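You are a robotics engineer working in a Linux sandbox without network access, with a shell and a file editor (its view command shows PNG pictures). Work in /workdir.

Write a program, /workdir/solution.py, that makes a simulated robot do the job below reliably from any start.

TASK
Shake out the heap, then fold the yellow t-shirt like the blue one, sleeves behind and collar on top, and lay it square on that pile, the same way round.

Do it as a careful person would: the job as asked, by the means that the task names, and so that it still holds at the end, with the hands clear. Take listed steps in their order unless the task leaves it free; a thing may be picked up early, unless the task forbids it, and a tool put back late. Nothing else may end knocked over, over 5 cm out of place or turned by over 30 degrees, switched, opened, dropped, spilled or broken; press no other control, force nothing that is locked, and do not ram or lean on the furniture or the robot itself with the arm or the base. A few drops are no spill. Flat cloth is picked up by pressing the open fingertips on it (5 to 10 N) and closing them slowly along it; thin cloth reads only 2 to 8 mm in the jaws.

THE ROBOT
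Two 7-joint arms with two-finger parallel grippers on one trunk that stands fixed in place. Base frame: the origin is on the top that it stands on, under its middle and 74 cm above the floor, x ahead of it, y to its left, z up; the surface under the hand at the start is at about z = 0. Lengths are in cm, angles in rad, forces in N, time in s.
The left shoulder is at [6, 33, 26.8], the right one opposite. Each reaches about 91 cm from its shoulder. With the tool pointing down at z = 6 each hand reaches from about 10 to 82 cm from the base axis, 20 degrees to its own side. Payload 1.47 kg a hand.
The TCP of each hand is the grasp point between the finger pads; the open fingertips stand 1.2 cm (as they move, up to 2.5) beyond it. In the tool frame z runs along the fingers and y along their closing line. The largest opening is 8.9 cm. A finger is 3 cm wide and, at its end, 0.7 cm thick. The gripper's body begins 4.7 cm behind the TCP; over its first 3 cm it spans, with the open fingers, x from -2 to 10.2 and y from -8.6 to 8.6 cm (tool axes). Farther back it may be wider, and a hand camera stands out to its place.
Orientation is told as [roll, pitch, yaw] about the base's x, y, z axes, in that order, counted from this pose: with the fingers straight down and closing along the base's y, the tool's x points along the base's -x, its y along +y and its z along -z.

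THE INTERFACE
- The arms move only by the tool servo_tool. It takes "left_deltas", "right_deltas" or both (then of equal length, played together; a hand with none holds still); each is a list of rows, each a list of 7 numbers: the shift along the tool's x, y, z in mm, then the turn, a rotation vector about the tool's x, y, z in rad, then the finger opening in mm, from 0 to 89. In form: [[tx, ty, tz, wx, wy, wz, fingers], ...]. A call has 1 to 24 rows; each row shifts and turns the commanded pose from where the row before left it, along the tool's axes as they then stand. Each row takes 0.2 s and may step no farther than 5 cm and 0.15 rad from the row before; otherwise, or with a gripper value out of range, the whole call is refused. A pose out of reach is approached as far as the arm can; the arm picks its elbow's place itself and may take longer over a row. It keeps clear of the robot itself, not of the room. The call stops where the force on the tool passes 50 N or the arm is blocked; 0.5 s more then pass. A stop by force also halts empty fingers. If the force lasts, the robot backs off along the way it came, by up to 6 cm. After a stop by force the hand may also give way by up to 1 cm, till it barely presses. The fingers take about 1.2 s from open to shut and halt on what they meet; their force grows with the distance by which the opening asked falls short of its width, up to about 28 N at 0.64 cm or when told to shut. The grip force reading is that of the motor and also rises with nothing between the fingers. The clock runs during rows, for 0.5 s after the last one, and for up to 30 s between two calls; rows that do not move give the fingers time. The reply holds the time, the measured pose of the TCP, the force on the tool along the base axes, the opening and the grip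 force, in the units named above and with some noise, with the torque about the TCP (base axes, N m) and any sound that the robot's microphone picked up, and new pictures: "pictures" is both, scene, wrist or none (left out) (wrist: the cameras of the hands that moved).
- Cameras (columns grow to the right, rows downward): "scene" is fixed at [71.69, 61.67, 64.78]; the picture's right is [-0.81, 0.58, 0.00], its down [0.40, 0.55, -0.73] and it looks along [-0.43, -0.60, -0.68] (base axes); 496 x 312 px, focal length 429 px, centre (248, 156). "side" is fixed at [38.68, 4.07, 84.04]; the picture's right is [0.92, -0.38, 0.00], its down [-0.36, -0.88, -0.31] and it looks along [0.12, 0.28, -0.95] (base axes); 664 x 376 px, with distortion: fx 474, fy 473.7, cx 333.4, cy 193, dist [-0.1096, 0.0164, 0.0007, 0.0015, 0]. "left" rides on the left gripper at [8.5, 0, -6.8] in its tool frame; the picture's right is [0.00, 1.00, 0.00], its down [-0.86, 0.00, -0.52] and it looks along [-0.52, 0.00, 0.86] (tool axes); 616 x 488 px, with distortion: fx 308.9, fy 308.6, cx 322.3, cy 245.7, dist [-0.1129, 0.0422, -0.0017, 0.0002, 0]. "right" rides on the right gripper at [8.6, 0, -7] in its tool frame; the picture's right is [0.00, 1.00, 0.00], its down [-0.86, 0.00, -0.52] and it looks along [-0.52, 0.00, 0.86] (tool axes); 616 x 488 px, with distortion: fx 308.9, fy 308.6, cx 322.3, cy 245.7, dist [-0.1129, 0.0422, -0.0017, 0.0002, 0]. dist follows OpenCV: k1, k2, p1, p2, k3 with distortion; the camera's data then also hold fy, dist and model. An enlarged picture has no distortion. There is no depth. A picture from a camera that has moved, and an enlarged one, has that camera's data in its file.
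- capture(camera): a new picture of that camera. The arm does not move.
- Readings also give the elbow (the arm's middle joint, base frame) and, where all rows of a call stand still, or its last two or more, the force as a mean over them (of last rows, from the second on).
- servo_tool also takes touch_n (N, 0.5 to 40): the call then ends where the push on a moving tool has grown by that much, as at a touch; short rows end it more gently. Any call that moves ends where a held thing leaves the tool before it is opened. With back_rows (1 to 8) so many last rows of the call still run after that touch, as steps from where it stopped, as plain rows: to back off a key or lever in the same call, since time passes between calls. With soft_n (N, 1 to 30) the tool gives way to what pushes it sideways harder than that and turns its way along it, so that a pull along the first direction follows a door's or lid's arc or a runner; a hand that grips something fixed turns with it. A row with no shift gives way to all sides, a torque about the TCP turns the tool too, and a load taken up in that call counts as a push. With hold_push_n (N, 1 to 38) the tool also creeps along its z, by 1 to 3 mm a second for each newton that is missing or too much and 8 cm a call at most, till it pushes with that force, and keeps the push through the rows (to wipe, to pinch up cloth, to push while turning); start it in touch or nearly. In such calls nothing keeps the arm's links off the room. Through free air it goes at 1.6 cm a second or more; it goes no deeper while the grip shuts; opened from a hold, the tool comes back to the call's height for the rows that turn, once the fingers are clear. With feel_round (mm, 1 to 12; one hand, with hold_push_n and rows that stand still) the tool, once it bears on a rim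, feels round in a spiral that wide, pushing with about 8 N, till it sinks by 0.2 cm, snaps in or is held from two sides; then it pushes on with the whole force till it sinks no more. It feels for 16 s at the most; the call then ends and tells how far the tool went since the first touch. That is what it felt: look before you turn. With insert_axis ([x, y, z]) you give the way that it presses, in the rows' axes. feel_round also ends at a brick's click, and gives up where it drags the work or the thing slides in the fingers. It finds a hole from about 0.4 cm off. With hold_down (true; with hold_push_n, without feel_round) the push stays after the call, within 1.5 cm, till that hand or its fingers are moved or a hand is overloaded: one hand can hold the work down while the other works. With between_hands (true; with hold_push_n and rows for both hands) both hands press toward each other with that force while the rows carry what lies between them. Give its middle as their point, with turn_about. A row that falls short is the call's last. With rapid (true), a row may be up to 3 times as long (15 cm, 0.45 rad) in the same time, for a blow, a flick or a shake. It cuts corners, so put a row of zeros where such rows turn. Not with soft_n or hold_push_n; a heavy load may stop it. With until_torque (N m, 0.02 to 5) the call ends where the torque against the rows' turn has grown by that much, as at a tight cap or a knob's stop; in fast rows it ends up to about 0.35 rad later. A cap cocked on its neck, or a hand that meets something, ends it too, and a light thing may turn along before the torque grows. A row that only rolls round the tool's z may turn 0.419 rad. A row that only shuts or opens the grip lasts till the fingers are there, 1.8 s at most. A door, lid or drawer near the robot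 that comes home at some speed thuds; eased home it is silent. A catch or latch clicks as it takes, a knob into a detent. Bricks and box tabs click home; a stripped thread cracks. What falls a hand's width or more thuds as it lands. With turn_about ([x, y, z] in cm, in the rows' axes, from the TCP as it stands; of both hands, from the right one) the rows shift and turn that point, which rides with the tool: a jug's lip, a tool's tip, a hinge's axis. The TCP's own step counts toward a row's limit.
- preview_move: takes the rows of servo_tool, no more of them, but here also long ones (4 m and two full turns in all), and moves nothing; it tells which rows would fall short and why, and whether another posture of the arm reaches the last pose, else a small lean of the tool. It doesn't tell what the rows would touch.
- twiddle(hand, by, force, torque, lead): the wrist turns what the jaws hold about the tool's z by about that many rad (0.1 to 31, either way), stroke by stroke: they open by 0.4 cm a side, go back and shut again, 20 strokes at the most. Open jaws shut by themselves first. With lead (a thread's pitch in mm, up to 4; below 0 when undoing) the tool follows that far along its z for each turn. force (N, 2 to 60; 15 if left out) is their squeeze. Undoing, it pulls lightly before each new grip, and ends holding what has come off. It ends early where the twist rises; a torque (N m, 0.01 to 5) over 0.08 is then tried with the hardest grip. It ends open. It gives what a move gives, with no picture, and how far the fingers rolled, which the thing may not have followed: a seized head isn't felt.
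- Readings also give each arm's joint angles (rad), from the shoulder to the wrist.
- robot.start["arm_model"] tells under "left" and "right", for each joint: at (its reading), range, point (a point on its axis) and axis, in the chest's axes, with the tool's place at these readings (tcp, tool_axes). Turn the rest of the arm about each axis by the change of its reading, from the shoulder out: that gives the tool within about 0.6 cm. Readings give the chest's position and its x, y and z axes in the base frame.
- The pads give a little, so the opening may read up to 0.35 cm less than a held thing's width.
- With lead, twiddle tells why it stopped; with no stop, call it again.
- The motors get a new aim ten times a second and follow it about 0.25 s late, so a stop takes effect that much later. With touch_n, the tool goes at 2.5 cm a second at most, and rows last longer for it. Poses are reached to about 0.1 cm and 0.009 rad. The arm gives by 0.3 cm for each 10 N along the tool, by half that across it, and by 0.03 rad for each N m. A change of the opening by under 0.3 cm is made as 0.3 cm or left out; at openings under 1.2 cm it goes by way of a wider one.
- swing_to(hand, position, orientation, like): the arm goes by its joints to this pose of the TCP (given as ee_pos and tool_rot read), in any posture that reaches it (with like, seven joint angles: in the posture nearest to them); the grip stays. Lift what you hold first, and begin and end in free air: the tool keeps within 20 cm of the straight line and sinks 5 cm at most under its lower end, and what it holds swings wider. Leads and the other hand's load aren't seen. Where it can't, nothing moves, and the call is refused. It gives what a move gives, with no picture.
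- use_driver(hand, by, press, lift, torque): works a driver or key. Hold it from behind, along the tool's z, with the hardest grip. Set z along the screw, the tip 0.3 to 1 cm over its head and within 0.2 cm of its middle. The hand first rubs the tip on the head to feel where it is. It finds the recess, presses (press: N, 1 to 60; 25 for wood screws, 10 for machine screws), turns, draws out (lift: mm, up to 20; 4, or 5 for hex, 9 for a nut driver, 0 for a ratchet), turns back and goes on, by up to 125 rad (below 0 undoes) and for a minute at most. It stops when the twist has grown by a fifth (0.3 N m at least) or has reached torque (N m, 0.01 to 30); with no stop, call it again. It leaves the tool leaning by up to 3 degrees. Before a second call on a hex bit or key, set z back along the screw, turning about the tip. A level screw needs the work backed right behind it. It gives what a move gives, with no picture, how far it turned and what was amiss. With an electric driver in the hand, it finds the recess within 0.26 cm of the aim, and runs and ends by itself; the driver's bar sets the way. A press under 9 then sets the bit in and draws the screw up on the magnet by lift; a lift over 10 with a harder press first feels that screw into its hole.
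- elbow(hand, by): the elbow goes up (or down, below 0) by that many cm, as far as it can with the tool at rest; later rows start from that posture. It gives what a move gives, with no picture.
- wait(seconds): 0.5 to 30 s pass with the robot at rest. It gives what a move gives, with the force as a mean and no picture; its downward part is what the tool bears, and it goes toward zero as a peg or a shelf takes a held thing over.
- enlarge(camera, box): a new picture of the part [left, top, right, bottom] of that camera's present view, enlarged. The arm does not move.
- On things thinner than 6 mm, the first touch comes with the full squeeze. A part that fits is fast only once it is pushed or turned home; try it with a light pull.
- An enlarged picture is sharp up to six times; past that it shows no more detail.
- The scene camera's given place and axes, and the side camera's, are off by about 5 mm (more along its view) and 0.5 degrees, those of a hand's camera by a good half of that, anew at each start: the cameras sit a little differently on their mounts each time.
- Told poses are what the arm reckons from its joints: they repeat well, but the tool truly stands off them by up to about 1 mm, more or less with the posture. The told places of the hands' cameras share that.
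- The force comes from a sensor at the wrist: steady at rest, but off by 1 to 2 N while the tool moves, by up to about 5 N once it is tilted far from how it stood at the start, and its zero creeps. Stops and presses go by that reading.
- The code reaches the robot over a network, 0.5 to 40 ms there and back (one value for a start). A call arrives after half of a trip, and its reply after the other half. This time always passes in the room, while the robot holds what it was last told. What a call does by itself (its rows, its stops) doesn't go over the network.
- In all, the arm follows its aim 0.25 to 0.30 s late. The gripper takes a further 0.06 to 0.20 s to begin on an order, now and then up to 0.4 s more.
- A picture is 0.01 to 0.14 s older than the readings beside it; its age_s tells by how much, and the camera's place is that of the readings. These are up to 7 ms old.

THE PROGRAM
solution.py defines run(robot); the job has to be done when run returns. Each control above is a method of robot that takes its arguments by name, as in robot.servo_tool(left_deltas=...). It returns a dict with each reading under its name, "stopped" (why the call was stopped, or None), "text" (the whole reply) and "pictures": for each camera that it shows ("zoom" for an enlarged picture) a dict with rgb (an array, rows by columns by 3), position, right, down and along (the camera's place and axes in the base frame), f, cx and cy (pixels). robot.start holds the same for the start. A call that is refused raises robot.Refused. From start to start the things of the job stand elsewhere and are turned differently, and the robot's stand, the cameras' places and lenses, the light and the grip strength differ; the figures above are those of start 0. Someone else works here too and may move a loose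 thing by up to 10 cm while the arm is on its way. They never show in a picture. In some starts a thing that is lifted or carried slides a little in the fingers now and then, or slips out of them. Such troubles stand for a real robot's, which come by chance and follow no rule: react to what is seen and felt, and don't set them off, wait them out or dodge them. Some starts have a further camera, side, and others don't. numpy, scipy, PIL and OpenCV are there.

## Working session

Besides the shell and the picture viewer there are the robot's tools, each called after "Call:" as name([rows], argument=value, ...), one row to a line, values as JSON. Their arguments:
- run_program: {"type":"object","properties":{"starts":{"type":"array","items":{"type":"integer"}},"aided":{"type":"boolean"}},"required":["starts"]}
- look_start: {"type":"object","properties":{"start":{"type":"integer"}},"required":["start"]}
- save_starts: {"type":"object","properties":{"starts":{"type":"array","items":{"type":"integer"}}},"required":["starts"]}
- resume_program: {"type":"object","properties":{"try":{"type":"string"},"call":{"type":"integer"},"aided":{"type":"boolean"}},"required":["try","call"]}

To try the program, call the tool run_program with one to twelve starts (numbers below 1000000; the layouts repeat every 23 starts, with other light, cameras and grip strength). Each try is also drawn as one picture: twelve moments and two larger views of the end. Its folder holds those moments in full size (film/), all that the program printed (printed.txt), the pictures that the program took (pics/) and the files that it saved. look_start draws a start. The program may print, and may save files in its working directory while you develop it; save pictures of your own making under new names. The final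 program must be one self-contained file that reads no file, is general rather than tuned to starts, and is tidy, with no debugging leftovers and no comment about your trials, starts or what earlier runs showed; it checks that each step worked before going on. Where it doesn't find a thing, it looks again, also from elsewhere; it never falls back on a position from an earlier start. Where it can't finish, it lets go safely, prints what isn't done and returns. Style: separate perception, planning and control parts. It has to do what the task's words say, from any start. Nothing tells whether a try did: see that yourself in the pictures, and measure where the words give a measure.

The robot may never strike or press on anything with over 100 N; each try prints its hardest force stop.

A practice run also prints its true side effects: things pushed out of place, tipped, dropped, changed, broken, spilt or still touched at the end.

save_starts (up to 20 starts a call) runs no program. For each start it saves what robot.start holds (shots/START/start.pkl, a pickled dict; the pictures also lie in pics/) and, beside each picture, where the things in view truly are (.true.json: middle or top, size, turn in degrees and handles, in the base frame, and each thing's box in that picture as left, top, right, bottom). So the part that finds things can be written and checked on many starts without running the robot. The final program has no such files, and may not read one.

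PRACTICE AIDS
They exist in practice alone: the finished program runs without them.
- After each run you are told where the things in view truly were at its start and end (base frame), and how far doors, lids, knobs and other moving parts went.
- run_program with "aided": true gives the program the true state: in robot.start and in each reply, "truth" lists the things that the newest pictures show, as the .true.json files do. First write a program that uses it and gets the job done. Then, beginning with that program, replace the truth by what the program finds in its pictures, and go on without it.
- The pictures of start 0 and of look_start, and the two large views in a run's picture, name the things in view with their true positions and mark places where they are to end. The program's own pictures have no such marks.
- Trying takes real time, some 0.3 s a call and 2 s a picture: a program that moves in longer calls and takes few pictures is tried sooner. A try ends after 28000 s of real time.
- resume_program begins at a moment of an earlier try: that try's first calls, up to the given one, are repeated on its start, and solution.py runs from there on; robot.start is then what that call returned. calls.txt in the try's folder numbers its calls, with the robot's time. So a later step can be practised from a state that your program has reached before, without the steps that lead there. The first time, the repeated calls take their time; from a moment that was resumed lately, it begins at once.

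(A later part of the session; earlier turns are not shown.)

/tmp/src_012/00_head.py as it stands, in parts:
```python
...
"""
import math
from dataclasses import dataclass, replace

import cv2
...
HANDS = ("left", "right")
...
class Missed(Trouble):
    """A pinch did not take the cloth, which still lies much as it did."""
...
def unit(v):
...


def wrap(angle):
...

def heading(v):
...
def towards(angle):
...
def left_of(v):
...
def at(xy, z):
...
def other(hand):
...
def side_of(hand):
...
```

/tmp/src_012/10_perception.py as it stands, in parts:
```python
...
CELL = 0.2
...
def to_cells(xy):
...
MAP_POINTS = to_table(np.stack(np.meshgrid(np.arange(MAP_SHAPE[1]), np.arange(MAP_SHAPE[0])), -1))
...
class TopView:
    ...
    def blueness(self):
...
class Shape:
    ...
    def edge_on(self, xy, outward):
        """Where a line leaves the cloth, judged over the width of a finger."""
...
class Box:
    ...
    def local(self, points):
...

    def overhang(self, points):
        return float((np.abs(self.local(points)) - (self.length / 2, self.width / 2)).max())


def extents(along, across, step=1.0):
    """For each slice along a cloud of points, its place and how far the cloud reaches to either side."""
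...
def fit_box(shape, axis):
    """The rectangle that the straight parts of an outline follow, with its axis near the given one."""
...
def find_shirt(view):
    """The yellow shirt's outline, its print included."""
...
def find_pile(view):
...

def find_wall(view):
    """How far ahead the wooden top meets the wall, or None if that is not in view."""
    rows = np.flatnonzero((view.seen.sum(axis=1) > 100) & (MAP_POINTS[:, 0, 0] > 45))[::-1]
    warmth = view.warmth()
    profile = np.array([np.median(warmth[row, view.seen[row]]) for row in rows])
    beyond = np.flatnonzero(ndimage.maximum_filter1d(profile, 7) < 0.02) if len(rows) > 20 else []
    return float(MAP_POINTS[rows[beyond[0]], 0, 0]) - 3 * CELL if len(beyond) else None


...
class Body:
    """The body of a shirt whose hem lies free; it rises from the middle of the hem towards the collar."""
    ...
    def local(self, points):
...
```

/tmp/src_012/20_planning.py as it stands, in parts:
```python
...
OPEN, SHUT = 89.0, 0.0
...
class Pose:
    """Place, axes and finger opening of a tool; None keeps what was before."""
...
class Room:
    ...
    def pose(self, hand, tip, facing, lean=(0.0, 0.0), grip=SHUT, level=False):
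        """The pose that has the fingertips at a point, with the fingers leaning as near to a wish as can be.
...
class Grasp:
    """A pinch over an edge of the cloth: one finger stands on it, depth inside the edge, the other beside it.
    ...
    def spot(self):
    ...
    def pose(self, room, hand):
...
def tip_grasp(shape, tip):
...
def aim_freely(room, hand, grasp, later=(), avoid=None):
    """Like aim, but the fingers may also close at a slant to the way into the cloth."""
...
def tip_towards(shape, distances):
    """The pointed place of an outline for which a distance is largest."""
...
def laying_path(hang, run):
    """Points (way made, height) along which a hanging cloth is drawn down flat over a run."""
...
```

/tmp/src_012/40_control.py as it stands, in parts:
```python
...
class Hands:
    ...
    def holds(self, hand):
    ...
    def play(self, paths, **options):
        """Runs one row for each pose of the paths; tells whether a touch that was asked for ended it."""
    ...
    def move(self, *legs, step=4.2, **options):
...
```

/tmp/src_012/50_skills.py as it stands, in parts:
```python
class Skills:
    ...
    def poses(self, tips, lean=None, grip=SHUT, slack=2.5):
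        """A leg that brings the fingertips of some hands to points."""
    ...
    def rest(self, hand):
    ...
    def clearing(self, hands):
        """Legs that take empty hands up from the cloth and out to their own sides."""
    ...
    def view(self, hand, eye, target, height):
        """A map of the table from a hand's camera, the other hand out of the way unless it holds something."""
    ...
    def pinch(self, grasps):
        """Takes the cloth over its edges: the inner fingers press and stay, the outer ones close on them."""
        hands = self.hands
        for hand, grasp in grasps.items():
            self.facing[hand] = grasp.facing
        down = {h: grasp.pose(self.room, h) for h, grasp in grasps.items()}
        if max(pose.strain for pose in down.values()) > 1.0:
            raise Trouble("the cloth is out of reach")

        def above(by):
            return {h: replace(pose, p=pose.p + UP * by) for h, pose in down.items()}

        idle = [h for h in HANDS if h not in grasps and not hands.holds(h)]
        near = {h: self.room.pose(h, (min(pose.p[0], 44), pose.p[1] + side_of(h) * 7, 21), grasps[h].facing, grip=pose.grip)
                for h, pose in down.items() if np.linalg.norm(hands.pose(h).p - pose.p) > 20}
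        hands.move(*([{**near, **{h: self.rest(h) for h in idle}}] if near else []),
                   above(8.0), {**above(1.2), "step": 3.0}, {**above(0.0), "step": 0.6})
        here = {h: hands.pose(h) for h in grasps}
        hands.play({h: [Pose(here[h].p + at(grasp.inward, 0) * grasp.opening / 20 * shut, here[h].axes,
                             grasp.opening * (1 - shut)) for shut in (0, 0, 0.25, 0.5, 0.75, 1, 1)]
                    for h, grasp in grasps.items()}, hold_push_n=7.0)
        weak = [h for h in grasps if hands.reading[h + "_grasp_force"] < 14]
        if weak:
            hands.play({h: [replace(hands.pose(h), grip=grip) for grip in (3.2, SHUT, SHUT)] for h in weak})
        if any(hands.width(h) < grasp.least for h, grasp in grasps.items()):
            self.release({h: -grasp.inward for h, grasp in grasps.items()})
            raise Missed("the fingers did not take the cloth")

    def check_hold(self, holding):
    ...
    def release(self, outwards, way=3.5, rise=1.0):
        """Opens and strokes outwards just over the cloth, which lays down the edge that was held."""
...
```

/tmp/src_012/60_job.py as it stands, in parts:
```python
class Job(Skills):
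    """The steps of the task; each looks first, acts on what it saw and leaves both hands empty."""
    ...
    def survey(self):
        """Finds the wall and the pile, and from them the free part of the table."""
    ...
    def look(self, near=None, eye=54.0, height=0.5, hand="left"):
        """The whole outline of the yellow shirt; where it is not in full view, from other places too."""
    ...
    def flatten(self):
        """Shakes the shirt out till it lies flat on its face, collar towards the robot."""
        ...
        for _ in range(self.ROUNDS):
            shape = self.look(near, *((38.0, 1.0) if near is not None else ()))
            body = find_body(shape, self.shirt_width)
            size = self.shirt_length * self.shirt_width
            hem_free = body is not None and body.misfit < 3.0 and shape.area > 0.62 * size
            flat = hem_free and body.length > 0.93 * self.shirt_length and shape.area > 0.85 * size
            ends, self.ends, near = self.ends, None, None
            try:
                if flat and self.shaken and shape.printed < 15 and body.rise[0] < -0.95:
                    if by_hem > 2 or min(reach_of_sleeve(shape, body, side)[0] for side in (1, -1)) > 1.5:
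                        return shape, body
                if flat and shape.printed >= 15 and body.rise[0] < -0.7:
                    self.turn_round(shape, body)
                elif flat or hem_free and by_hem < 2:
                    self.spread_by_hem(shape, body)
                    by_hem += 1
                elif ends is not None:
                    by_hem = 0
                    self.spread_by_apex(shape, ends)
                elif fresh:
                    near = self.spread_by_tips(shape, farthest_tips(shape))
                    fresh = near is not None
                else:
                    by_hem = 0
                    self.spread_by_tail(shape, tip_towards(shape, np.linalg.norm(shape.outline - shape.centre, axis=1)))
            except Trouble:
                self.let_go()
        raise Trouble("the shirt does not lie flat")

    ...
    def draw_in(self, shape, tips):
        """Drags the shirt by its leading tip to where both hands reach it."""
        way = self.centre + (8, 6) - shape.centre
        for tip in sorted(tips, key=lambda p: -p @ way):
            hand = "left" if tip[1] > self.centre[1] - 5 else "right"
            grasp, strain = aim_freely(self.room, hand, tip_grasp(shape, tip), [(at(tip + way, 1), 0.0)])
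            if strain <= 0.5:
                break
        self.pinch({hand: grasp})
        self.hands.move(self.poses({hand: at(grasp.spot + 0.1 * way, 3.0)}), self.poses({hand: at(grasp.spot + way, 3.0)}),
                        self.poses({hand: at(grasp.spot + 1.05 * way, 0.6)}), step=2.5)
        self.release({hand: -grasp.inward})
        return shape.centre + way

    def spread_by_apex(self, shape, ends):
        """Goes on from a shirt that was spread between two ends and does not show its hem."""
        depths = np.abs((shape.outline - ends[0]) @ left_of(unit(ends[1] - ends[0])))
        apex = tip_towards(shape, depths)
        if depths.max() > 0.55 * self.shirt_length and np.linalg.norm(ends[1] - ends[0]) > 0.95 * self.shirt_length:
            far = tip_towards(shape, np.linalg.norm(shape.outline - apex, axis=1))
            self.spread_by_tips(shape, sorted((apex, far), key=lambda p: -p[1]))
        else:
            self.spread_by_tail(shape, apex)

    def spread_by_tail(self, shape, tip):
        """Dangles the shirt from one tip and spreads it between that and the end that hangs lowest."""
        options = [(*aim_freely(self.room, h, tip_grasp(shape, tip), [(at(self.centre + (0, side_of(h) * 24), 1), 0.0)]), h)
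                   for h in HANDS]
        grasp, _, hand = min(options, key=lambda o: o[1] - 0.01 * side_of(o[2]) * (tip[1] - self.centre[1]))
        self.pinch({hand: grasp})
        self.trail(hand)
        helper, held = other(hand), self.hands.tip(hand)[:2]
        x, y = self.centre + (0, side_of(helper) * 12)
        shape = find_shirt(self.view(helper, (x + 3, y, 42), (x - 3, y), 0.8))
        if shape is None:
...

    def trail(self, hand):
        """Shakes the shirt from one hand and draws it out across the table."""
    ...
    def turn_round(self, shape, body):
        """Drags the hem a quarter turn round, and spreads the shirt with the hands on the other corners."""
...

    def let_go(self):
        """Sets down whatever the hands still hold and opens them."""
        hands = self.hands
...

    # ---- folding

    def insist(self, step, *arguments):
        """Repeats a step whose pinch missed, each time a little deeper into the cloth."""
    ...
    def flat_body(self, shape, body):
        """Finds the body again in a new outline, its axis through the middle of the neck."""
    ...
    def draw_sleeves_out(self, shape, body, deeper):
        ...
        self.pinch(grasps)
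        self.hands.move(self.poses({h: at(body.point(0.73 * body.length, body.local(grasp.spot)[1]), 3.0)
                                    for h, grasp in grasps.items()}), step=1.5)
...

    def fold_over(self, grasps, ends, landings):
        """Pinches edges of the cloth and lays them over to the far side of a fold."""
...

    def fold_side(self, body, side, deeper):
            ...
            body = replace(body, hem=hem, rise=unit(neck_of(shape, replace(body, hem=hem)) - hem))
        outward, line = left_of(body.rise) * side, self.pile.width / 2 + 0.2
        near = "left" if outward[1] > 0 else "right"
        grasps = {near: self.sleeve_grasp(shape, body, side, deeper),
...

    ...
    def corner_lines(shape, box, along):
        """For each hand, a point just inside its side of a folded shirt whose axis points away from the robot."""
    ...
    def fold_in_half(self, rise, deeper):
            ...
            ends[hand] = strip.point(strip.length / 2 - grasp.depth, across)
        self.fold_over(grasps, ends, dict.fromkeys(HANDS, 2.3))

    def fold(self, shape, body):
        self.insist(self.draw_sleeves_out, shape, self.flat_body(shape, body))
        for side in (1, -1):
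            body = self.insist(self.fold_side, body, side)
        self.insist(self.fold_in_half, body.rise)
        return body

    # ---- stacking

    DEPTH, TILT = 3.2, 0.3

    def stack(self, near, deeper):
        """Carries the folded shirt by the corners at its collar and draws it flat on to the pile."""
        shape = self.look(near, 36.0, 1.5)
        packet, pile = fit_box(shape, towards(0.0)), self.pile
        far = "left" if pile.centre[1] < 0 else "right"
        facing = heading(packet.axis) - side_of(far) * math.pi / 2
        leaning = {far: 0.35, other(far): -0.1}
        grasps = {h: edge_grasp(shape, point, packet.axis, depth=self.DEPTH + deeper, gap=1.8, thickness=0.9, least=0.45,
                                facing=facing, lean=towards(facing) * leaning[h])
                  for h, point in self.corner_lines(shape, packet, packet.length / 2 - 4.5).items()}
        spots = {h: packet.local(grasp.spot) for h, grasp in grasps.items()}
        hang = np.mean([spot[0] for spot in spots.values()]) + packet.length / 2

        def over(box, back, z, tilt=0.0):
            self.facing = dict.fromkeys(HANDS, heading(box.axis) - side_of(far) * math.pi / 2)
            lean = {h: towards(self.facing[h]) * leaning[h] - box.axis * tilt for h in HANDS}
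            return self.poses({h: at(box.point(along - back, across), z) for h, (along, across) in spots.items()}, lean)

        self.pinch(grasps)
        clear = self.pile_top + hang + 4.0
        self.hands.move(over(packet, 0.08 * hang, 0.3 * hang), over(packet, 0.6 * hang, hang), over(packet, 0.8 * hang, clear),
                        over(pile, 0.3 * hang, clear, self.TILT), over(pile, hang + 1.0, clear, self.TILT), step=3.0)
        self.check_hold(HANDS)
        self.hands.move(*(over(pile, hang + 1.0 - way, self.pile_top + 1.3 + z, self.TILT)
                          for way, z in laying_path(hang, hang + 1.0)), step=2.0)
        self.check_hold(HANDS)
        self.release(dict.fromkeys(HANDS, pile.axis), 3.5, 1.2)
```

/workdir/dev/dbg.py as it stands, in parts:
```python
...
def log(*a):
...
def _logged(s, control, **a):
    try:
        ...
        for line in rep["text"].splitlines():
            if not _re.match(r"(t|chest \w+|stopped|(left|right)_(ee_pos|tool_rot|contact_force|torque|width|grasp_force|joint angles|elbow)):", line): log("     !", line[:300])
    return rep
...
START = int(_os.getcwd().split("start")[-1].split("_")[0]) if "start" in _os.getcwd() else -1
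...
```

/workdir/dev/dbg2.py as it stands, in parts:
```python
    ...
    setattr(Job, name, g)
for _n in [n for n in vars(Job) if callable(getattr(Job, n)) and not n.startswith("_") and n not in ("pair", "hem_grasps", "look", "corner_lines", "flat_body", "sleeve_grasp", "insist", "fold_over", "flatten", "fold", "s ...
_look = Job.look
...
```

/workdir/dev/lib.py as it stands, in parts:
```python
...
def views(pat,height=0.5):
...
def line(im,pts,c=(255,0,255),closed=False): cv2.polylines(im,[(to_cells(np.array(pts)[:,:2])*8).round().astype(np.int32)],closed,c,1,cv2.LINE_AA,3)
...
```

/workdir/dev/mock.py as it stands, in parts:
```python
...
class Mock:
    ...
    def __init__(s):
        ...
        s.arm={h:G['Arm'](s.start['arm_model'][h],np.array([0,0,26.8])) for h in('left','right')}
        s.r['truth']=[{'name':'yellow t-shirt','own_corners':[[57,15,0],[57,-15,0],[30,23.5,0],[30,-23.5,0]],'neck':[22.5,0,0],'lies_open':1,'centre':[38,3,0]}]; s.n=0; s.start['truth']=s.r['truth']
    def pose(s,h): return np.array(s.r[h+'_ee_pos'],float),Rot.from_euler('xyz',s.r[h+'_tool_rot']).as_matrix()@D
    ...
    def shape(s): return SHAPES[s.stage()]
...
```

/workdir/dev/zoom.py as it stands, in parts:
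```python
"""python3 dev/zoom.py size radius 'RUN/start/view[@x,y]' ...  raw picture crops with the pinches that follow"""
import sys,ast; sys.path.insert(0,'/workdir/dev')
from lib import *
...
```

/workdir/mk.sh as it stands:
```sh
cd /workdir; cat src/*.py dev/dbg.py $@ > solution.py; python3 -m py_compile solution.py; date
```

View /workdir/view/a.png

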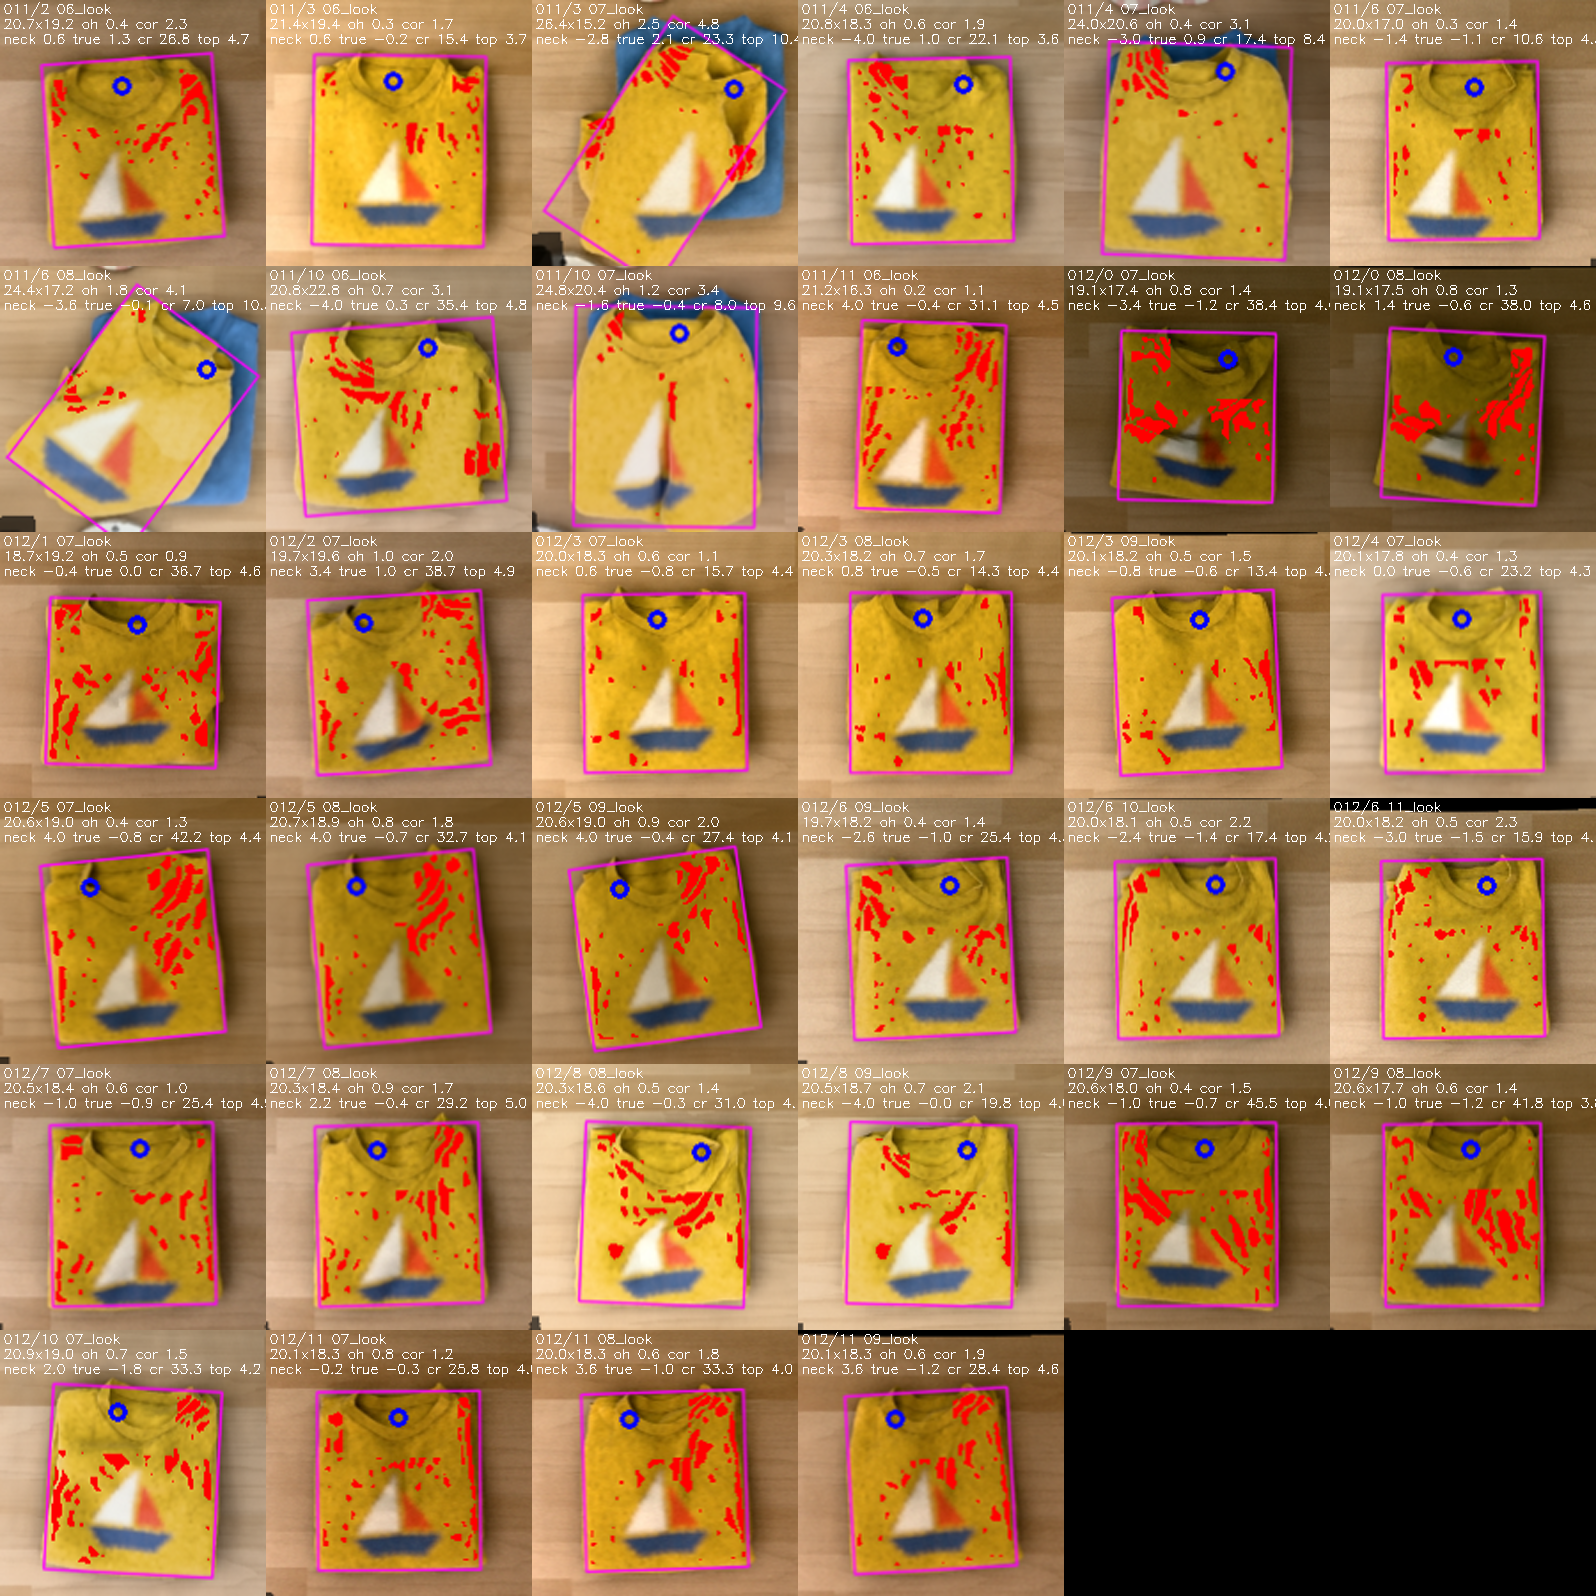

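```bash
cd /workdir; cat > /tmp/strip.py <<'E'
import sys; sys.path.insert(0,'/workdir/dev')
from lib import *
R=[]
for s in range(12):
    V=list(views('%s_start%d/v*'%(sys.argv[1],s),1.0)); flat=None
    for name,v,t in V:
        if t['lies_open']>0.75 and t['neck'][0]<25: flat=t
        sh=find_shirt(v); b=fit_box(sh,towards(0))
        if flat and b.length>34 and b.width<22:
            hem=np.mean(np.array(flat['own_corners'])[:2,:2],0); neck=np.array(t['neck'][:2])
            B=Body(hem,unit(neck-hem),0,0,0); up,ac=B.local(sh.points).T; L=up.max()
            row=[]
            for lo,hi in ((2,6),(14,20),(L-14,L-9),(L-8,L-4)):
                k=(up>lo)&(up<hi); _,r,l=extents(up[k],ac[k]); row+=[np.median(l),-np.median(r)]
            print(name,np.round(row,1),'L %.1f'%L); R.append(row); break
print('first,second',np.round(np.mean(R,0),1),np.round(np.std(R,0),1))
E
python3 /tmp/strip.py 012
cat > /tmp/neat.py <<'E'
import sys; sys.path.insert(0,'/workdir/dev')
from lib import *
def find_collar(shape, box):
    shade=np.log(shape.view.rgb[...,:2].sum(2)+10)
    shade=cv2.GaussianBlur(shade,(0,0),0.7)
    ang=np.linspace(-1.15,1.15,25); best=[]
    A,C=np.meshgrid(np.arange(box.length/2-7,box.length/2-2,0.2),np.arange(-5,5.1,0.2))
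    def sample(al,ac):
        P=box.centre+al[...,None]*box.axis+ac[...,None]*left_of(box.axis); k=to_cells(P)
        return ndimage.map_coordinates(shade,[k[...,1],k[...,0]],order=1)
    for w,d in ((4.0,3.5),(4.0,4.5),(5.2,4.5),(5.2,5.5),(4.6,4.0),(4.6,5)):
        def arc(g): return sample(A[...,None]+d-(d+g)*np.cos(ang),C[...,None]+(w+g)*np.sin(ang))
        val=(arc(0.5)+arc(-0.5))/2-arc(0)
        sc=np.clip(val,-0.02,0.05).mean(-1)
        i=np.unravel_index(np.argmax(sc),sc.shape); best.append((sc[i],A[i],C[i],w,d))
    return max(best)
ims=[];E=[]
for name,v,truth in list(views('01[12]_start*/v*',1.5)):
    if not truth or not 0.2<truth['lies_open']<0.36: continue
    if name.endswith('01_look'): continue
    sh=find_shirt(v)
    if sh is None or sh.area>520 or sh.printed<10: continue
    box=fit_box(sh,towards(0))
    sc,a,o,w,d=find_collar(sh,box)
    back=find_collar(sh,replace(box,axis=-box.axis))[0]
    pr=MAP_POINTS[sh.mask&(v.blueness()>0.1)]
    po=box.local(pr)[:,1]; po=(np.percentile(po,3)+np.percentile(po,97))/2 if len(po) else 99
    tr=box.local(np.array(truth['neck'][:2]))[1]
    print('%-16s sc %.3f back %.3f along %.1f off %.1f true %.1f print %.1f  w %.1f d %.1f'%(name,sc,back,box.length/2-a,o,tr,po,w,d))
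E
python3 /tmp/neat.py
```

```text
012/0 06_look [8.3 8.5 8.8 8.4 8.4 8.  8.7 9.3] L 38.5
012/1 06_look [8.8 8.6 9.5 8.8 9.6 9.2 9.9 9.6] L 37.0
012/2 06_look [ 9.   8.7  9.6  9.4 10.2  9.2  9.8  9.3] L 39.5
012/3 06_look [8.4 9.6 8.2 9.8 7.3 9.1 7.5 9.8] L 39.1
012/4 06_look [9.1 8.4 8.8 9.1 8.5 9.1 7.9 9.3] L 39.0
012/5 06_look [8.5 9.5 8.3 9.8 8.3 9.3 8.4 9.4] L 41.2
012/6 07_look [8.5 9.4 8.2 9.6 7.7 9.2 7.2 9.5] L 40.2
012/7 06_look [8.2 8.4 8.2 9.4 7.9 9.3 7.9 9.4] L 40.9
012/8 06_look [8.1 9.2 8.4 9.9 8.1 9.  8.5 9.2] L 39.0
012/9 06_look [8.5 9.6 8.4 9.  7.9 8.5 7.8 8.9] L 38.5
012/10 06_look [ 7.9 10.5  8.2 10.7  7.8 10.   7.9 10.5] L 38.6
012/11 06_look [8.7 8.7 8.8 9.5 8.1 8.4 8.1 8.9] L 40.2
first,second [8.5 9.1 8.6 9.5 8.3 9.  8.3 9.4] [0.3 0.6 0.5 0.6 0.8 0.5 0.8 0.4]
011/2 06_look    sc 0.047 back 0.046 along 6.8 off 1.4 true 1.3 print 1.7  w 5.2 d 4.5
011/3 06_look    sc 0.046 back 0.044 along 6.0 off 0.4 true -0.2 print 0.0  w 4.0 d 3.5
011/3 07_look    sc 0.040 back 0.031 along 5.0 off 3.6 true 2.1 print -0.5  w 4.6 d 4.0
011/4 06_look    sc 0.047 back 0.043 along 4.8 off 0.8 true 1.0 print 2.1  w 4.0 d 4.5
011/4 07_look    sc 0.050 back 0.041 along 4.4 off 1.2 true 0.9 print 2.0  w 4.0 d 3.5
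011/6 07_look    sc 0.045 back 0.041 along 6.2 off 0.0 true -1.1 print 1.7  w 5.2 d 4.5
011/6 08_look    sc 0.042 back 0.037 along 4.6 off 0.6 true -0.1 print 0.8  w 4.0 d 3.5
011/10 06_look   sc 0.050 back 0.041 along 4.4 off 1.2 true 0.3 print 3.2  w 4.6 d 5.0
011/10 07_look   sc 0.050 back 0.039 along 4.4 off 0.6 true -0.4 print 0.4  w 5.2 d 4.5
011/11 06_look   sc 0.048 back 0.046 along 7.0 off 0.2 true -0.4 print 1.3  w 5.2 d 4.5
012/0 07_look    sc 0.048 back 0.046 along 4.4 off -1.6 true -1.2 print 0.1  w 4.0 d 3.5
012/0 08_look    sc 0.047 back 0.046 along 5.8 off -1.4 true -0.6 print 0.1  w 4.0 d 3.5
012/1 07_look    sc 0.050 back 0.047 along 2.6 off 1.0 true 0.0 print 0.7  w 4.6 d 4.0
012/2 07_look    sc 0.045 back 0.040 along 5.6 off 1.6 true 1.0 print 1.3  w 4.6 d 4.0
012/3 07_look    sc 0.047 back 0.044 along 3.2 off 0.4 true -0.8 print -0.5  w 4.0 d 4.5
012/3 08_look    sc 0.047 back 0.045 along 5.0 off 0.4 true -0.5 print -0.5  w 4.0 d 3.5
012/3 09_look    sc 0.047 back 0.042 along 4.6 off 0.2 true -0.6 print -0.3  w 5.2 d 5.5
012/4 07_look    sc 0.050 back 0.044 along 5.8 off 0.0 true -0.6 print 0.5  w 4.0 d 3.5
012/5 07_look    sc 0.048 back 0.044 along 6.8 off -0.6 true -0.8 print 0.3  w 4.6 d 4.0
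012/5 08_look    sc 0.048 back 0.043 along 6.0 off -0.2 true -0.7 print 0.3  w 4.6 d 4.0
012/5 09_look    sc 0.048 back 0.044 along 5.6 off 0.0 true -0.4 print 0.4  w 4.6 d 4.0
012/6 09_look    sc 0.048 back 0.040 along 5.8 off -2.2 true -1.0 print -1.2  w 4.0 d 3.5
012/6 10_look    sc 0.046 back 0.041 along 5.8 off -2.2 true -1.4 print -1.4  w 4.0 d 3.5
012/6 11_look    sc 0.046 back 0.043 along 5.6 off -2.4 true -1.5 print -1.4  w 4.0 d 3.5
012/7 07_look    sc 0.042 back 0.044 along 7.0 off -0.4 true -0.9 print -0.1  w 4.6 d 4.0
012/7 08_look    sc 0.047 back 0.045 along 6.6 off 0.0 true -0.4 print 0.1  w 4.6 d 5.0
012/8 08_look    sc 0.050 back 0.040 along 5.2 off 0.2 true -0.3 print 0.0  w 4.6 d 4.0
012/8 09_look    sc 0.049 back 0.040 along 4.8 off 0.2 true -0.0 print -0.0  w 4.0 d 4.5
012/9 07_look    sc 0.048 back 0.044 along 6.0 off 0.2 true -0.7 print 1.0  w 4.6 d 4.0
012/9 08_look    sc 0.048 back 0.043 along 2.8 off -0.8 true -1.2 print 1.1  w 4.6 d 4.0
012/10 07_look   sc 0.047 back 0.040 along 4.4 off -1.2 true -1.8 print 0.1  w 4.0 d 4.5
012/11 07_look   sc 0.049 back 0.042 along 4.0 off 0.0 true -0.3 print 0.2  w 4.0 d 3.5
012/11 08_look   sc 0.047 back 0.042 along 5.2 off 0.2 true -1.0 print 0.2  w 4.0 d 3.5
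012/11 09_look   sc 0.049 back 0.043 along 2.4 off 0.0 true -1.2 print 0.2  w 4.0 d 3.5
```

```bash
cd /workdir; python3 - <<'E'
import re
p='src/10_perception.py'; s=open(p).read()
s=s.replace('''    def overhang(self, points):''','''    def corners(self):
        return np.array([self.point(a * self.length / 2, b * self.width / 2) for a in (1, -1) for b in (1, -1)])

    def overhang(self, points):''')
s=s.replace('''def find_wall(view):''','''def collar_offset(shape, box):
    """How far to the left of a folded shirt's middle the dark arc of its neckline lies."""
    shade = cv2.GaussianBlur(np.log(shape.view.rgb[..., :2].sum(axis=2) + 10), (0, 0), 0.7)
    low, middle = np.meshgrid(np.arange(-7, -2, CELL) + box.length / 2, np.arange(-5, 5.1, CELL))
    angles = np.linspace(-1.15, 1.15, 25)

    def on_arcs(wide, deep, shift):
        along = low[..., None] + deep - (deep + shift) * np.cos(angles)
        across = middle[..., None] + (wide + shift) * np.sin(angles)
        cells = to_cells(box.point(along[..., None], across[..., None]))
        return ndimage.map_coordinates(shade, [cells[..., 1], cells[..., 0]], order=1)

    grooves = [(on_arcs(wide, deep, 0.5) + on_arcs(wide, deep, -0.5)) / 2 - on_arcs(wide, deep, 0.0)
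               for wide in (4.0, 4.6, 5.2) for deep in (3.5, 4.5, 5.5)]
    return float(middle.flat[np.argmax(np.clip(grooves, -0.02, 0.05).mean(axis=-1).max(axis=0))])


def find_wall(view):''')
open(p,'w').write(s)

p='src/20_planning.py'; s=open(p).read()
s=s.rstrip('\n')+'''


def flaws_of(shape, packet, pile, allowance):
    """What keeps a folded shirt from being neat and like the pile's, with a share of what may be allowed."""
    roundness = max(np.linalg.norm(shape.outline - corner, axis=1).min() for corner in packet.corners())
    measures = {"it differs in size": max(abs(packet.length - pile.length), abs(packet.width - pile.width)) / 2.5,
                "something sticks out": packet.overhang(shape.outline) / 1.5,
                "it is not square": roundness / 3.2,
                "its collar is not in the middle": abs(collar_offset(shape, packet)) / 3.0,
                "its front is not on top": 20.0 / max(shape.printed, 1.0)}
    return [flaw for flaw, measure in measures.items() if measure > allowance]


def misplacement(packet, pile):
    """By how much the edges of a folded shirt lie off those of the pile at the worst corner."""
    return float(np.abs(pile.local(packet.corners()) - pile.local(pile.corners())).max())
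'''
open(p,'w').write(s)

p='src/50_skills.py'; s=open(p).read()
s=s.replace('''        here = {h: hands.pose(h) for h in grasps}
        hands.play({h: [Pose(here[h].p + at(grasp.inward''','''        if len(grasps) == 1:
            for hand, grasp in grasps.items():
                if grasp.floor > 0:
                    hands.move(above(-grasp.floor), step=0.4, touch_n=4.0)
        here = {h: hands.pose(h) for h in grasps}
        hands.play({h: [Pose(here[h].p + at(grasp.inward''')
open(p,'w').write(s)

p='src/60_job.py'; s=open(p).read()
# fetching from the pile
s=s.replace('''            try:
                if flat and self.shaken''','''            try:
                if self.touches_pile(shape):
                    fresh, by_hem = False, 0
                    self.fetch(shape)
                    continue
                if flat and self.shaken''')
s=s.replace('''self.spread_by_tail(shape, tip_towards(shape, np.linalg.norm(shape.outline - shape.centre, axis=1)))''',
'''tip = tip_towards(shape, np.linalg.norm(shape.outline - shape.centre, axis=1))
                    self.spread_by_tail(tip_grasp(shape, tip))''')
s=s.replace("self.spread_by_tail(shape, apex)","self.spread_by_tail(tip_grasp(shape, apex))")
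a=s.index("    def spread_by_tail("); b=s.index("        self.pinch({hand: grasp})\n        self.trail(hand)")
s=s[:a]+'''    def touches_pile(self, shape):
        return np.count_nonzero((np.abs(self.pile.local(shape.points)) < (self.pile.length / 2, self.pile.width / 2)).all(axis=1)) > 100

    def fetch(self, shape):
        """Takes the shirt off the pile by the tip that lies nearest to the middle of the table."""
        hand, tip = "right" if self.pile.centre[1] < 0 else "left", self.centre + (10, 0)
        tip = tip_towards(shape, -np.linalg.norm(shape.outline - tip, axis=1))
        shape = find_shirt(self.view(hand, at(tip, 42), tip - (6, 0), self.pile_top))
        if shape is None:
            raise Missed("the shirt is no longer at the pile")
        grasp = tip_grasp(shape, tip_towards(shape, -np.linalg.norm(shape.outline - tip, axis=1)))
        self.spread_by_tail(replace(grasp, floor=self.pile_top if self.pile.overhang(grasp.spot) < 3.0 else 0.0))

    def spread_by_tail(self, grasp):
        """Dangles the shirt from one tip and spreads it between that and the end that hangs lowest."""
        options = [(*aim_freely(self.room, h, grasp, [(at(self.centre + (0, side_of(h) * 24), 1), 0.0)]), h) for h in HANDS]
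        grasp, _, hand = min(options, key=lambda o: o[1] - 0.01 * side_of(o[2]) * (grasp.edge[1] - self.centre[1]))
'''+s[b:]
a=s.index("    def let_go(self):"); b=s.index("    # ---- folding")
s=s[:a]+'''    def set_down(self, holding):
        """Brings cloth that hangs from the hands to the middle of the table, and lowers it."""
        hands = self.hands
        middle = np.mean([hands.tip(h) for h in holding], axis=0)
        if middle[2] > 12 and len(holding) == 1:
            hands.move(*self.clearing([other(holding[0])]), {other(holding[0]): self.rest(other(holding[0]))})
            self.trail(holding[0])
        elif middle[2] > 12:
            hands.move(*({h: Pose(hands.pose(h).p + at(self.centre + (ahead, 0), z) - middle) for h in holding}
                         for ahead, z in ((0, middle[2]), (12, 5.0))))

    def let_go(self):
        """Sets down whatever the hands still hold, opens them and lifts them off the cloth."""
        hands = self.hands
        holding = [h for h in HANDS if hands.holds(h)]
        with suppress(Trouble):
            hands.play({h: [replace(hands.pose(h), grip=SHUT if h in holding else 40.0)] for h in HANDS})
            if holding:
                self.set_down(holding)
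        with suppress(Trouble):
            hands.play({h: [replace(hands.pose(h), grip=40.0)] * 2 for h in HANDS})
            hands.move({h: Pose(at(hands.pose(h).p, max(18.0, hands.pose(h).p[2]))) for h in HANDS})

'''+s[b:]
a=s.index("        self.hands.move(self.poses({h: at(body.point(0.73"); b=s.index("    def fold_over(")
s=s[:a]+'''        self.hands.move(self.poses({h: at(grasp.spot, 0.7) for h, grasp in grasps.items()}))
        self.hands.move(self.poses({h: at(body.point(0.73 * body.length, side * self.PULL * self.shirt_length), 0.7)
                                    for h, side in sides.items()}), step=0.5, touch_n=2.0)
        self.check_hold(HANDS)
        self.release({h: left_of(body.rise) * side for h, side in sides.items()}, 3.5, 0.4)

'''+s[b:]
s=s.replace("self.pile.width / 2 + 0.2\n","self.pile.width / 2 - 0.15 + 0.2 * side\n")
a=s.index("        self.fold_over(grasps, ends, dict.fromkeys(HANDS, 2.3))")
s=s[:a]+'''        self.fold_over(grasps, ends, dict.fromkeys(HANDS, 2.3))
        return strip

    PULL = 0.6

    def fold(self, shape, body):
        """Folds a flat shirt; returns the middle of its hem."""
        body = self.flat_body(shape, body)
        if self.PULL:
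            self.insist(self.draw_sleeves_out, shape, body)
        for side in (1, -1):
            body = self.insist(self.fold_side, body, side)
        strip = self.insist(self.fold_in_half, body.rise)
        return strip.point(strip.length / 2)

    # ---- stacking

    def look_at_packet(self, near, axis, floor):
        hand = "right" if near[1] < self.centre[1] - 20 else "left"
        shape = self.look(near, 36.0 + floor / 2, floor + 2.0, hand)
        return shape, fit_box(shape, axis)

    def corner_grasps(self, shape, packet, hem, floor, deeper):
        """Grasps at the two corners by the collar that take the hem underneath too."""
        facing, grasps = heading(packet.axis) - side_of(self.reaching) * math.pi / 2, {}
        for hand, point in self.corner_lines(shape, packet, packet.length / 2 - 4.5).items():
            edge = shape.edge_on(point, packet.axis)
            depth = self.DEPTH + deeper + np.clip((edge - hem) @ packet.axis, 0.0, 2.0)
            grasps[hand] = Grasp(edge, -packet.axis, depth, gap=1.8, floor=floor, thickness=0.9, least=0.42, facing=facing,
                                 lean=towards(facing) * (0.3 if hand == self.reaching else -0.05))
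        return grasps

    @property
    def reaching(self):
        """The hand that has to reach across to the pile."""
        return "left" if self.pile.centre[1] < 0 else "right"

    DEPTH, WAY, RISE = 4.0, 4.5, 1.2

    def carry(self, packet, grasps):
        """Lifts a folded shirt by two corners and draws it flat on to the pile.

        Over the pile both hands lean away from the table's edge, and at first also away from the robot.
        """
        pile, floor = self.pile, grasps["left"].floor
        spots = {h: packet.local(grasp.spot) for h, grasp in grasps.items()}
        hang = np.mean([spot[0] for spot in spots.values()]) + packet.length / 2
        clear = self.pile_top + hang + 4.0

        def over(box, back, z, tilt=0.0):
            self.facing = dict.fromkeys(HANDS, heading(box.axis) - side_of(self.reaching) * math.pi / 2)
            lean = {h: towards(self.facing[h]) * (0.5 if h == self.reaching else 0.3) - box.axis * tilt if floor or box is pile
                    else grasps[h].lean for h in HANDS}
            return self.poses({h: at(box.point(along - back, across), z) for h, (along, across) in spots.items()}, lean)

        legs = [over(packet, 0.08 * hang, floor + 0.3 * hang), over(packet, 0.6 * hang, floor + hang, 0.3),
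                over(packet, 0.7 * hang, clear, 0.3), over(pile, (0.7 if floor else 0.3) * hang, clear, 0.3), over(pile, hang, clear, 0.55)]
        laying = [over(pile, hang - way, self.pile_top + 1.3 + z, 0.55 * z / hang) for way, z in laying_path(hang, hang)]
        self.pinch(grasps)
        self.facing = dict.fromkeys(HANDS, heading(pile.axis) - side_of(self.reaching) * math.pi / 2)
        self.hands.move(*legs, step=3.0)
        self.check_hold(HANDS)
        self.hands.move(*laying, step=2.0)
        self.check_hold(HANDS)
        self.release(dict.fromkeys(HANDS, pile.axis), self.WAY, self.RISE)

    def lay_on_pile(self, hem, floor, deeper):
        """Moves the folded shirt whose hem lies at a point on to the pile; returns where the hem is then."""
        axis = self.pile.axis if floor else towards(0.0)
        shape, packet = self.look_at_packet(hem - axis * self.pile.length / 2, axis, floor)
        grasps = self.corner_grasps(shape, packet, hem, floor, deeper)
        if floor:
            grasps = {h: replace(grasp, lean=towards(grasp.facing) * (0.5 if h == self.reaching else 0.3)) for h, grasp in grasps.items()}
        self.carry(packet, grasps)
        return self.pile.point(*packet.local(hem))
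'''
open(p,'w').write(s)
p='src/00_head.py'; s=open(p).read()
s=s.replace("import math\n","import math\nfrom contextlib import suppress\n")
open(p,'w').write(s)
p='dev/dbg.py'; s=open(p).read()
s=s.replace('''if not _re.match(r"(t|''','''if "joints allow" not in line and "mean force" not in line and not line.startswith("stopped in") and not _re.match(r"(t|''')
s=s.replace('"fold", "survey")','"fold", "survey", "touches_pile", "look_at_packet", "corner_grasps")')
open(p,'w').write(s)
E
cat > dev/e9.py <<'E'

def final(J, tag, near=None, floor=None):
    floor = J.pile_top if floor is None else floor
    shape, packet = J.look_at_packet(J.pile.centre if near is None else near, J.pile.axis, floor)
    t = J.hands.truth or {}
    log("final", tag, J.pile.local(packet.centre), wrap(heading(packet.axis) - heading(J.pile.axis)), packet.length, packet.width, "oh", packet.overhang(shape.outline), "mis", misplacement(packet, J.pile), "collar", collar_offset(shape, packet), flaws_of(shape, packet, J.pile, 0.85), t.get("centre"), t.get("top_z"))
    return packet

def run(robot):
    J = Job(robot)
    V = START % 12
    J.PULL = (0.6, 0.545, 0.0)[V % 3]
    J.WAY, J.RISE = ((4.5, 1.2), (5.5, 0.7))[V // 6]
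    J.ROUNDS = 5
    try:
        J.survey()
        log("pile", J.pile.centre, J.pile.axis, J.pile.length, J.pile.width, J.pile_top, "wall", J.room.wall, J.centre)
        flat = J.flatten()
        if V in (3, 7):
            J.turn_round(*flat)
            flat = J.flatten()
        hem = J.fold(*flat)
        J.find_pile()
        log("pile", J.pile.centre, J.pile.axis, J.pile.length, J.pile.width, J.pile_top)
        hem = J.insist(J.lay_on_pile, hem, 0.0)
        packet = final(J, "laid")
        if V % 4 == 0:
            J.facing["right"] = heading(packet.axis)
            for along in (-8, -2.5, 3, 8):
                for across in (-3.8, 3.8):
                    p = packet.point(along, across)
                    J.hands.move(J.poses({"right": at(p, J.pile_top + 6)}, grip=55.0), J.poses({"right": at(p, J.pile_top + 1.2)}, grip=55.0), step=3.0)
                    J.hands.move(J.poses({"right": at(p, J.pile_top + 6)}, grip=55.0))
            final(J, "patted")
        if V % 4 == 1:
            J.insist(J.lay_on_pile, hem, J.pile_top)
            final(J, "relaid")
        if V % 4 == 2:
            J.ROUNDS = 4
            J.flatten()
    except Trouble as e:
        log("TROUBLE", e)
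E
sh mk.sh dev/dbg2.py dev/e9.py; cat dev/mock.py | head -90
```

```text
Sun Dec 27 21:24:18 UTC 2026
"""kinematic stand-in: checks rows, reach, shelf; draws a fixed polygon"""
import sys, os, pickle, json, numpy as np, cv2, shutil
from scipy.spatial.transform import Rotation as Rot
src=open('/workdir/solution.py').read()
st=int(sys.argv[1]) if len(sys.argv)>1 else 8
d=f'/tmp/mock_start{st}'; shutil.rmtree(d,ignore_errors=True); os.makedirs(d); os.chdir(d)
G={'__name__':'sol'}; exec(compile(src,'/workdir/solution.py','exec'),G)
D=np.diag([-1.,1,-1])
half=[(0,0),(14,0),(14,24),(19.5,22.5),(23.5,31),(14,37),(6,39.5),(0,38.5)]
poly=np.array(half+[(-x,y) for x,y in half[-2:0:-1]],float)
SH=np.stack([61-poly[:,1],poly[:,0]+0],1)
PILE=np.array([float(v) for v in os.environ.get('PILE','0,-9').split(',')]); WALL=71.3; YC=np.clip(PILE[1]+3.5,0,8)
HEAP=np.array([float(v) for v in os.environ.get('HEAP','55,27').split(',')])
SEQ=os.environ.get('SEQ','heap,T,flat,flat,side1,strip,packet,done').split(',')
half=[(0,0),(16,0),(16,24),(20,23.5),(24,33),(6,42),(0,41)]
poly=np.array(half+[(-x,y) for x,y in half[-2:0:-1]],float)
F=lambda P:np.stack([58-np.array(P,float)[:,1],np.array(P,float)[:,0]+YC],1)
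SHAPES=dict(heap=HEAP+np.array([[3,-12.5],[9,-6],[9,2],[5,8],[-5.4,11],[-9,6.5],[-8,-1],[-3,-9]]),T=F([(-16,34),(16,34),(16,9),(24,3),(23,1),(-23,1),(-24,3),(-16,9)]),flat=F(poly),up=F(poly),
  side1=F(np.c_[np.maximum(poly[:,0],-8.8),poly[:,1]]),strip=F(np.c_[np.clip(poly[:,0],-8.8,8.8),np.where(poly[:,1]>30,np.maximum(poly[:,1],40.5),poly[:,1])]),packet=F([(-8.8,-1),(8.8,-1),(8.8,20),(-8.8,20)]),done=np.array([[17,-31],[38,-31],[38,-48],[17,-48.]])+PILE,
  kite=F([(25,2),(-25,2),(-15,32),(-5,28)]),tri=F([(25,2),(-25,2),(0,20)]),tail=F([(24,18),(-24,20),(0,28)]),turned=np.stack([38.5+poly[:,0],YC-12+poly[:,1]],1))
class Refused(Exception): pass
class Mock:
    Refused=Refused
    def __init__(s):
        s.start=pickle.load(open(f'/workdir/shots/{st%23}/start.pkl','rb')); s.r={k:v for k,v in s.start.items() if k not in('pictures','arm_model')}
        s.arm={h:G['Arm'](s.start['arm_model'][h],np.array([0,0,26.8])) for h in('left','right')}
        s.r['truth']=[{'name':'yellow t-shirt','own_corners':[[57,15,0],[57,-15,0],[30,23.5,0],[30,-23.5,0]],'neck':[22.5,0,0],'lies_open':1,'centre':[38,3,0]}]; s.n=0; s.start['truth']=s.r['truth']
    def pose(s,h): return np.array(s.r[h+'_ee_pos'],float),Rot.from_euler('xyz',s.r[h+'_tool_rot']).as_matrix()@D
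    def set(s,h,p,R): s.r[h+'_ee_pos']=list(p); s.r[h+'_tool_rot']=list(Rot.from_matrix(R@D).as_euler('xyz'))
    def check(s,h,p,R,warn):
        q,e=s.arm[h].posture(p,R); s.r[h+'_joint angles']=list(q)
        tcp,T,P,A=s.arm[h].forward(q)
        if e>0.3: warn.setdefault(h+' reach',(p.round(1),R[:,2].round(2),round(e,1),q.round(2)))
        if abs(q[6])>2.85 and s.n>1: warn.setdefault(h+' q7',(p.round(1),q.round(2)))
        if q[3]>3.06: warn.setdefault(h+' q4',(p.round(1),q.round(2)))
        balls=[(p+R@[0,0,-27],5.5),(P[4],6),(p+R@[8.5,0,-7.5],3),(p+R@[0,0,-12],5.5),(p+R@[0,0,-20],5),((P[3]+P[4])/2,6),(P[3],7)]
        for c,r in balls:
            if np.hypot(max(0,50.5-c[0]),max(0,62-c[2]))<r: warn.setdefault(h+' shelf',(p.round(1),c.round(1)))
            if c[0]+r>WALL: warn.setdefault(h+' wall',(p.round(1),c.round(1)))
            if c[2]-r<0: warn.setdefault(h+' table',(p.round(1),c.round(1)))
            if c[2]+r>82: warn.setdefault(h+' high',(p.round(1),c.round(1)))
            if np.hypot(c[0],c[1])<r+6: warn.setdefault(h+' pole',(p.round(1),c.round(1)))
        s.balls[h]=balls
        if len(s.balls)==2 and (h=='right' or not s.both):
            m=min(np.linalg.norm(a-b)-ra-rb for a,ra in s.balls['left'] for b,rb in s.balls['right'])
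            if m<1: warn.setdefault('arms',(h,p.round(1),round(m,1)))
    both=False; balls={}; k=0; was=False
    def stage(s): return SEQ[min(s.k,len(SEQ)-1)]
    def shape(s): return SHAPES[s.stage()]
    def rep(s,dt,**k):
        s.n+=1; s.r['t']+=dt; return dict(s.r,stopped=None,text='',**k)
    def servo_tool(s,left_deltas=None,right_deltas=None,rapid=False,**kw):
        warn={}; rows={h:r for h,r in(('left',left_deltas),('right',right_deltas)) if r}
        n=len(next(iter(rows.values()))); assert 1<=n<=24 and all(len(r)==n for r in rows.values())
        json.dumps(kw); s.both=len(rows)==2
        for i in range(n):
            for h,rr in rows.items():
                r=rr[i]; k=3 if rapid else 1; p,R=s.pose(h)
                if np.linalg.norm(r[:3])>50*k or np.linalg.norm(r[3:6])>0.15*k or not 0<=r[6]<=89: raise Refused(f'row {i} {h} {np.round(r,3)}')
                p=p+R@r[:3]/10; R=R@Rot.from_rotvec(r[3:6]).as_matrix(); s.set(h,p,R); s.r[h+'_width']=max(r[6]/10,0.45); s.r[h+'_grasp_force']=25 if r[6]<3 else 0
                if i%2==(n-1)%2: s.check(h,p,R,warn)
        now=any(s.r[h+'_width']<0.5 for h in s.arm)
        if s.was and not now: s.k+=1
        s.was=now
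        for k,v in warn.items(): print('call',s.n+1,k,*v)
        return s.rep(n*0.2+0.5)
    def swing_to(s,hand,position,orientation,like=None):
        s.set(hand,np.array(position),Rot.from_euler('xyz',orientation).as_matrix()@D); w={}; s.check(hand,*s.pose(hand),w)
        for k,v in w.items(): print('swing',k,*v)
        return s.rep(4)
    def elbow(s,hand,by): return s.rep(1)
    def wait(s,seconds): return s.rep(seconds)
    def preview_move(s,**k): return s.rep(0)
    def capture(s,camera):
        pic=dict(s.start['pictures'][camera])
        if camera in s.arm:
            p,R=s.pose(camera); pic.update(position=p+R@[8.5,0,-6.8],right=R@[0,1,0],down=R@[-.856,0,-.517],along=R@[-.517,0,.856])
            im=np.zeros_like(pic['rgb']); im[:]=(180,145,110)
            for P,z,c in((np.array([[17,-31],[38,-31],[38,-35],[36.5,-39.5],[38,-44],[38,-48],[17,-48.]])+PILE,3.5,(60,120,200)),(s.shape(),0.3,(200,160,30)))+((((np.array([[30,-4],[38,-4],[38,4],[30,4.]])+[0,YC],0.3,(40,60,140)),)) if s.stage()=='up' else ())+((np.array([[31,-36],[36,-36],[36,-43],[31,-43.]])+PILE,3.5,(45,95,165)),(np.array([[WALL,-70],[90,-70],[90,60],[WALL,60.]]),0,(110,140,120))):
                P=np.vstack([np.linspace(a,b,16) for a,b in zip(P,np.roll(P,-1,0))])
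                uv=G['project'](pic,np.c_[P,np.full(len(P),z)]); uv=uv[uv[:,0]>-3e3]
                if len(uv)>2: cv2.fillPoly(im,[uv.astype(np.int32)],c)
            pic['rgb']=im
        return s.rep(0.05,pictures={camera:pic})
m=Mock(); G['run'](m); print('done calls',m.n,'t',round(m.r['t']))
```

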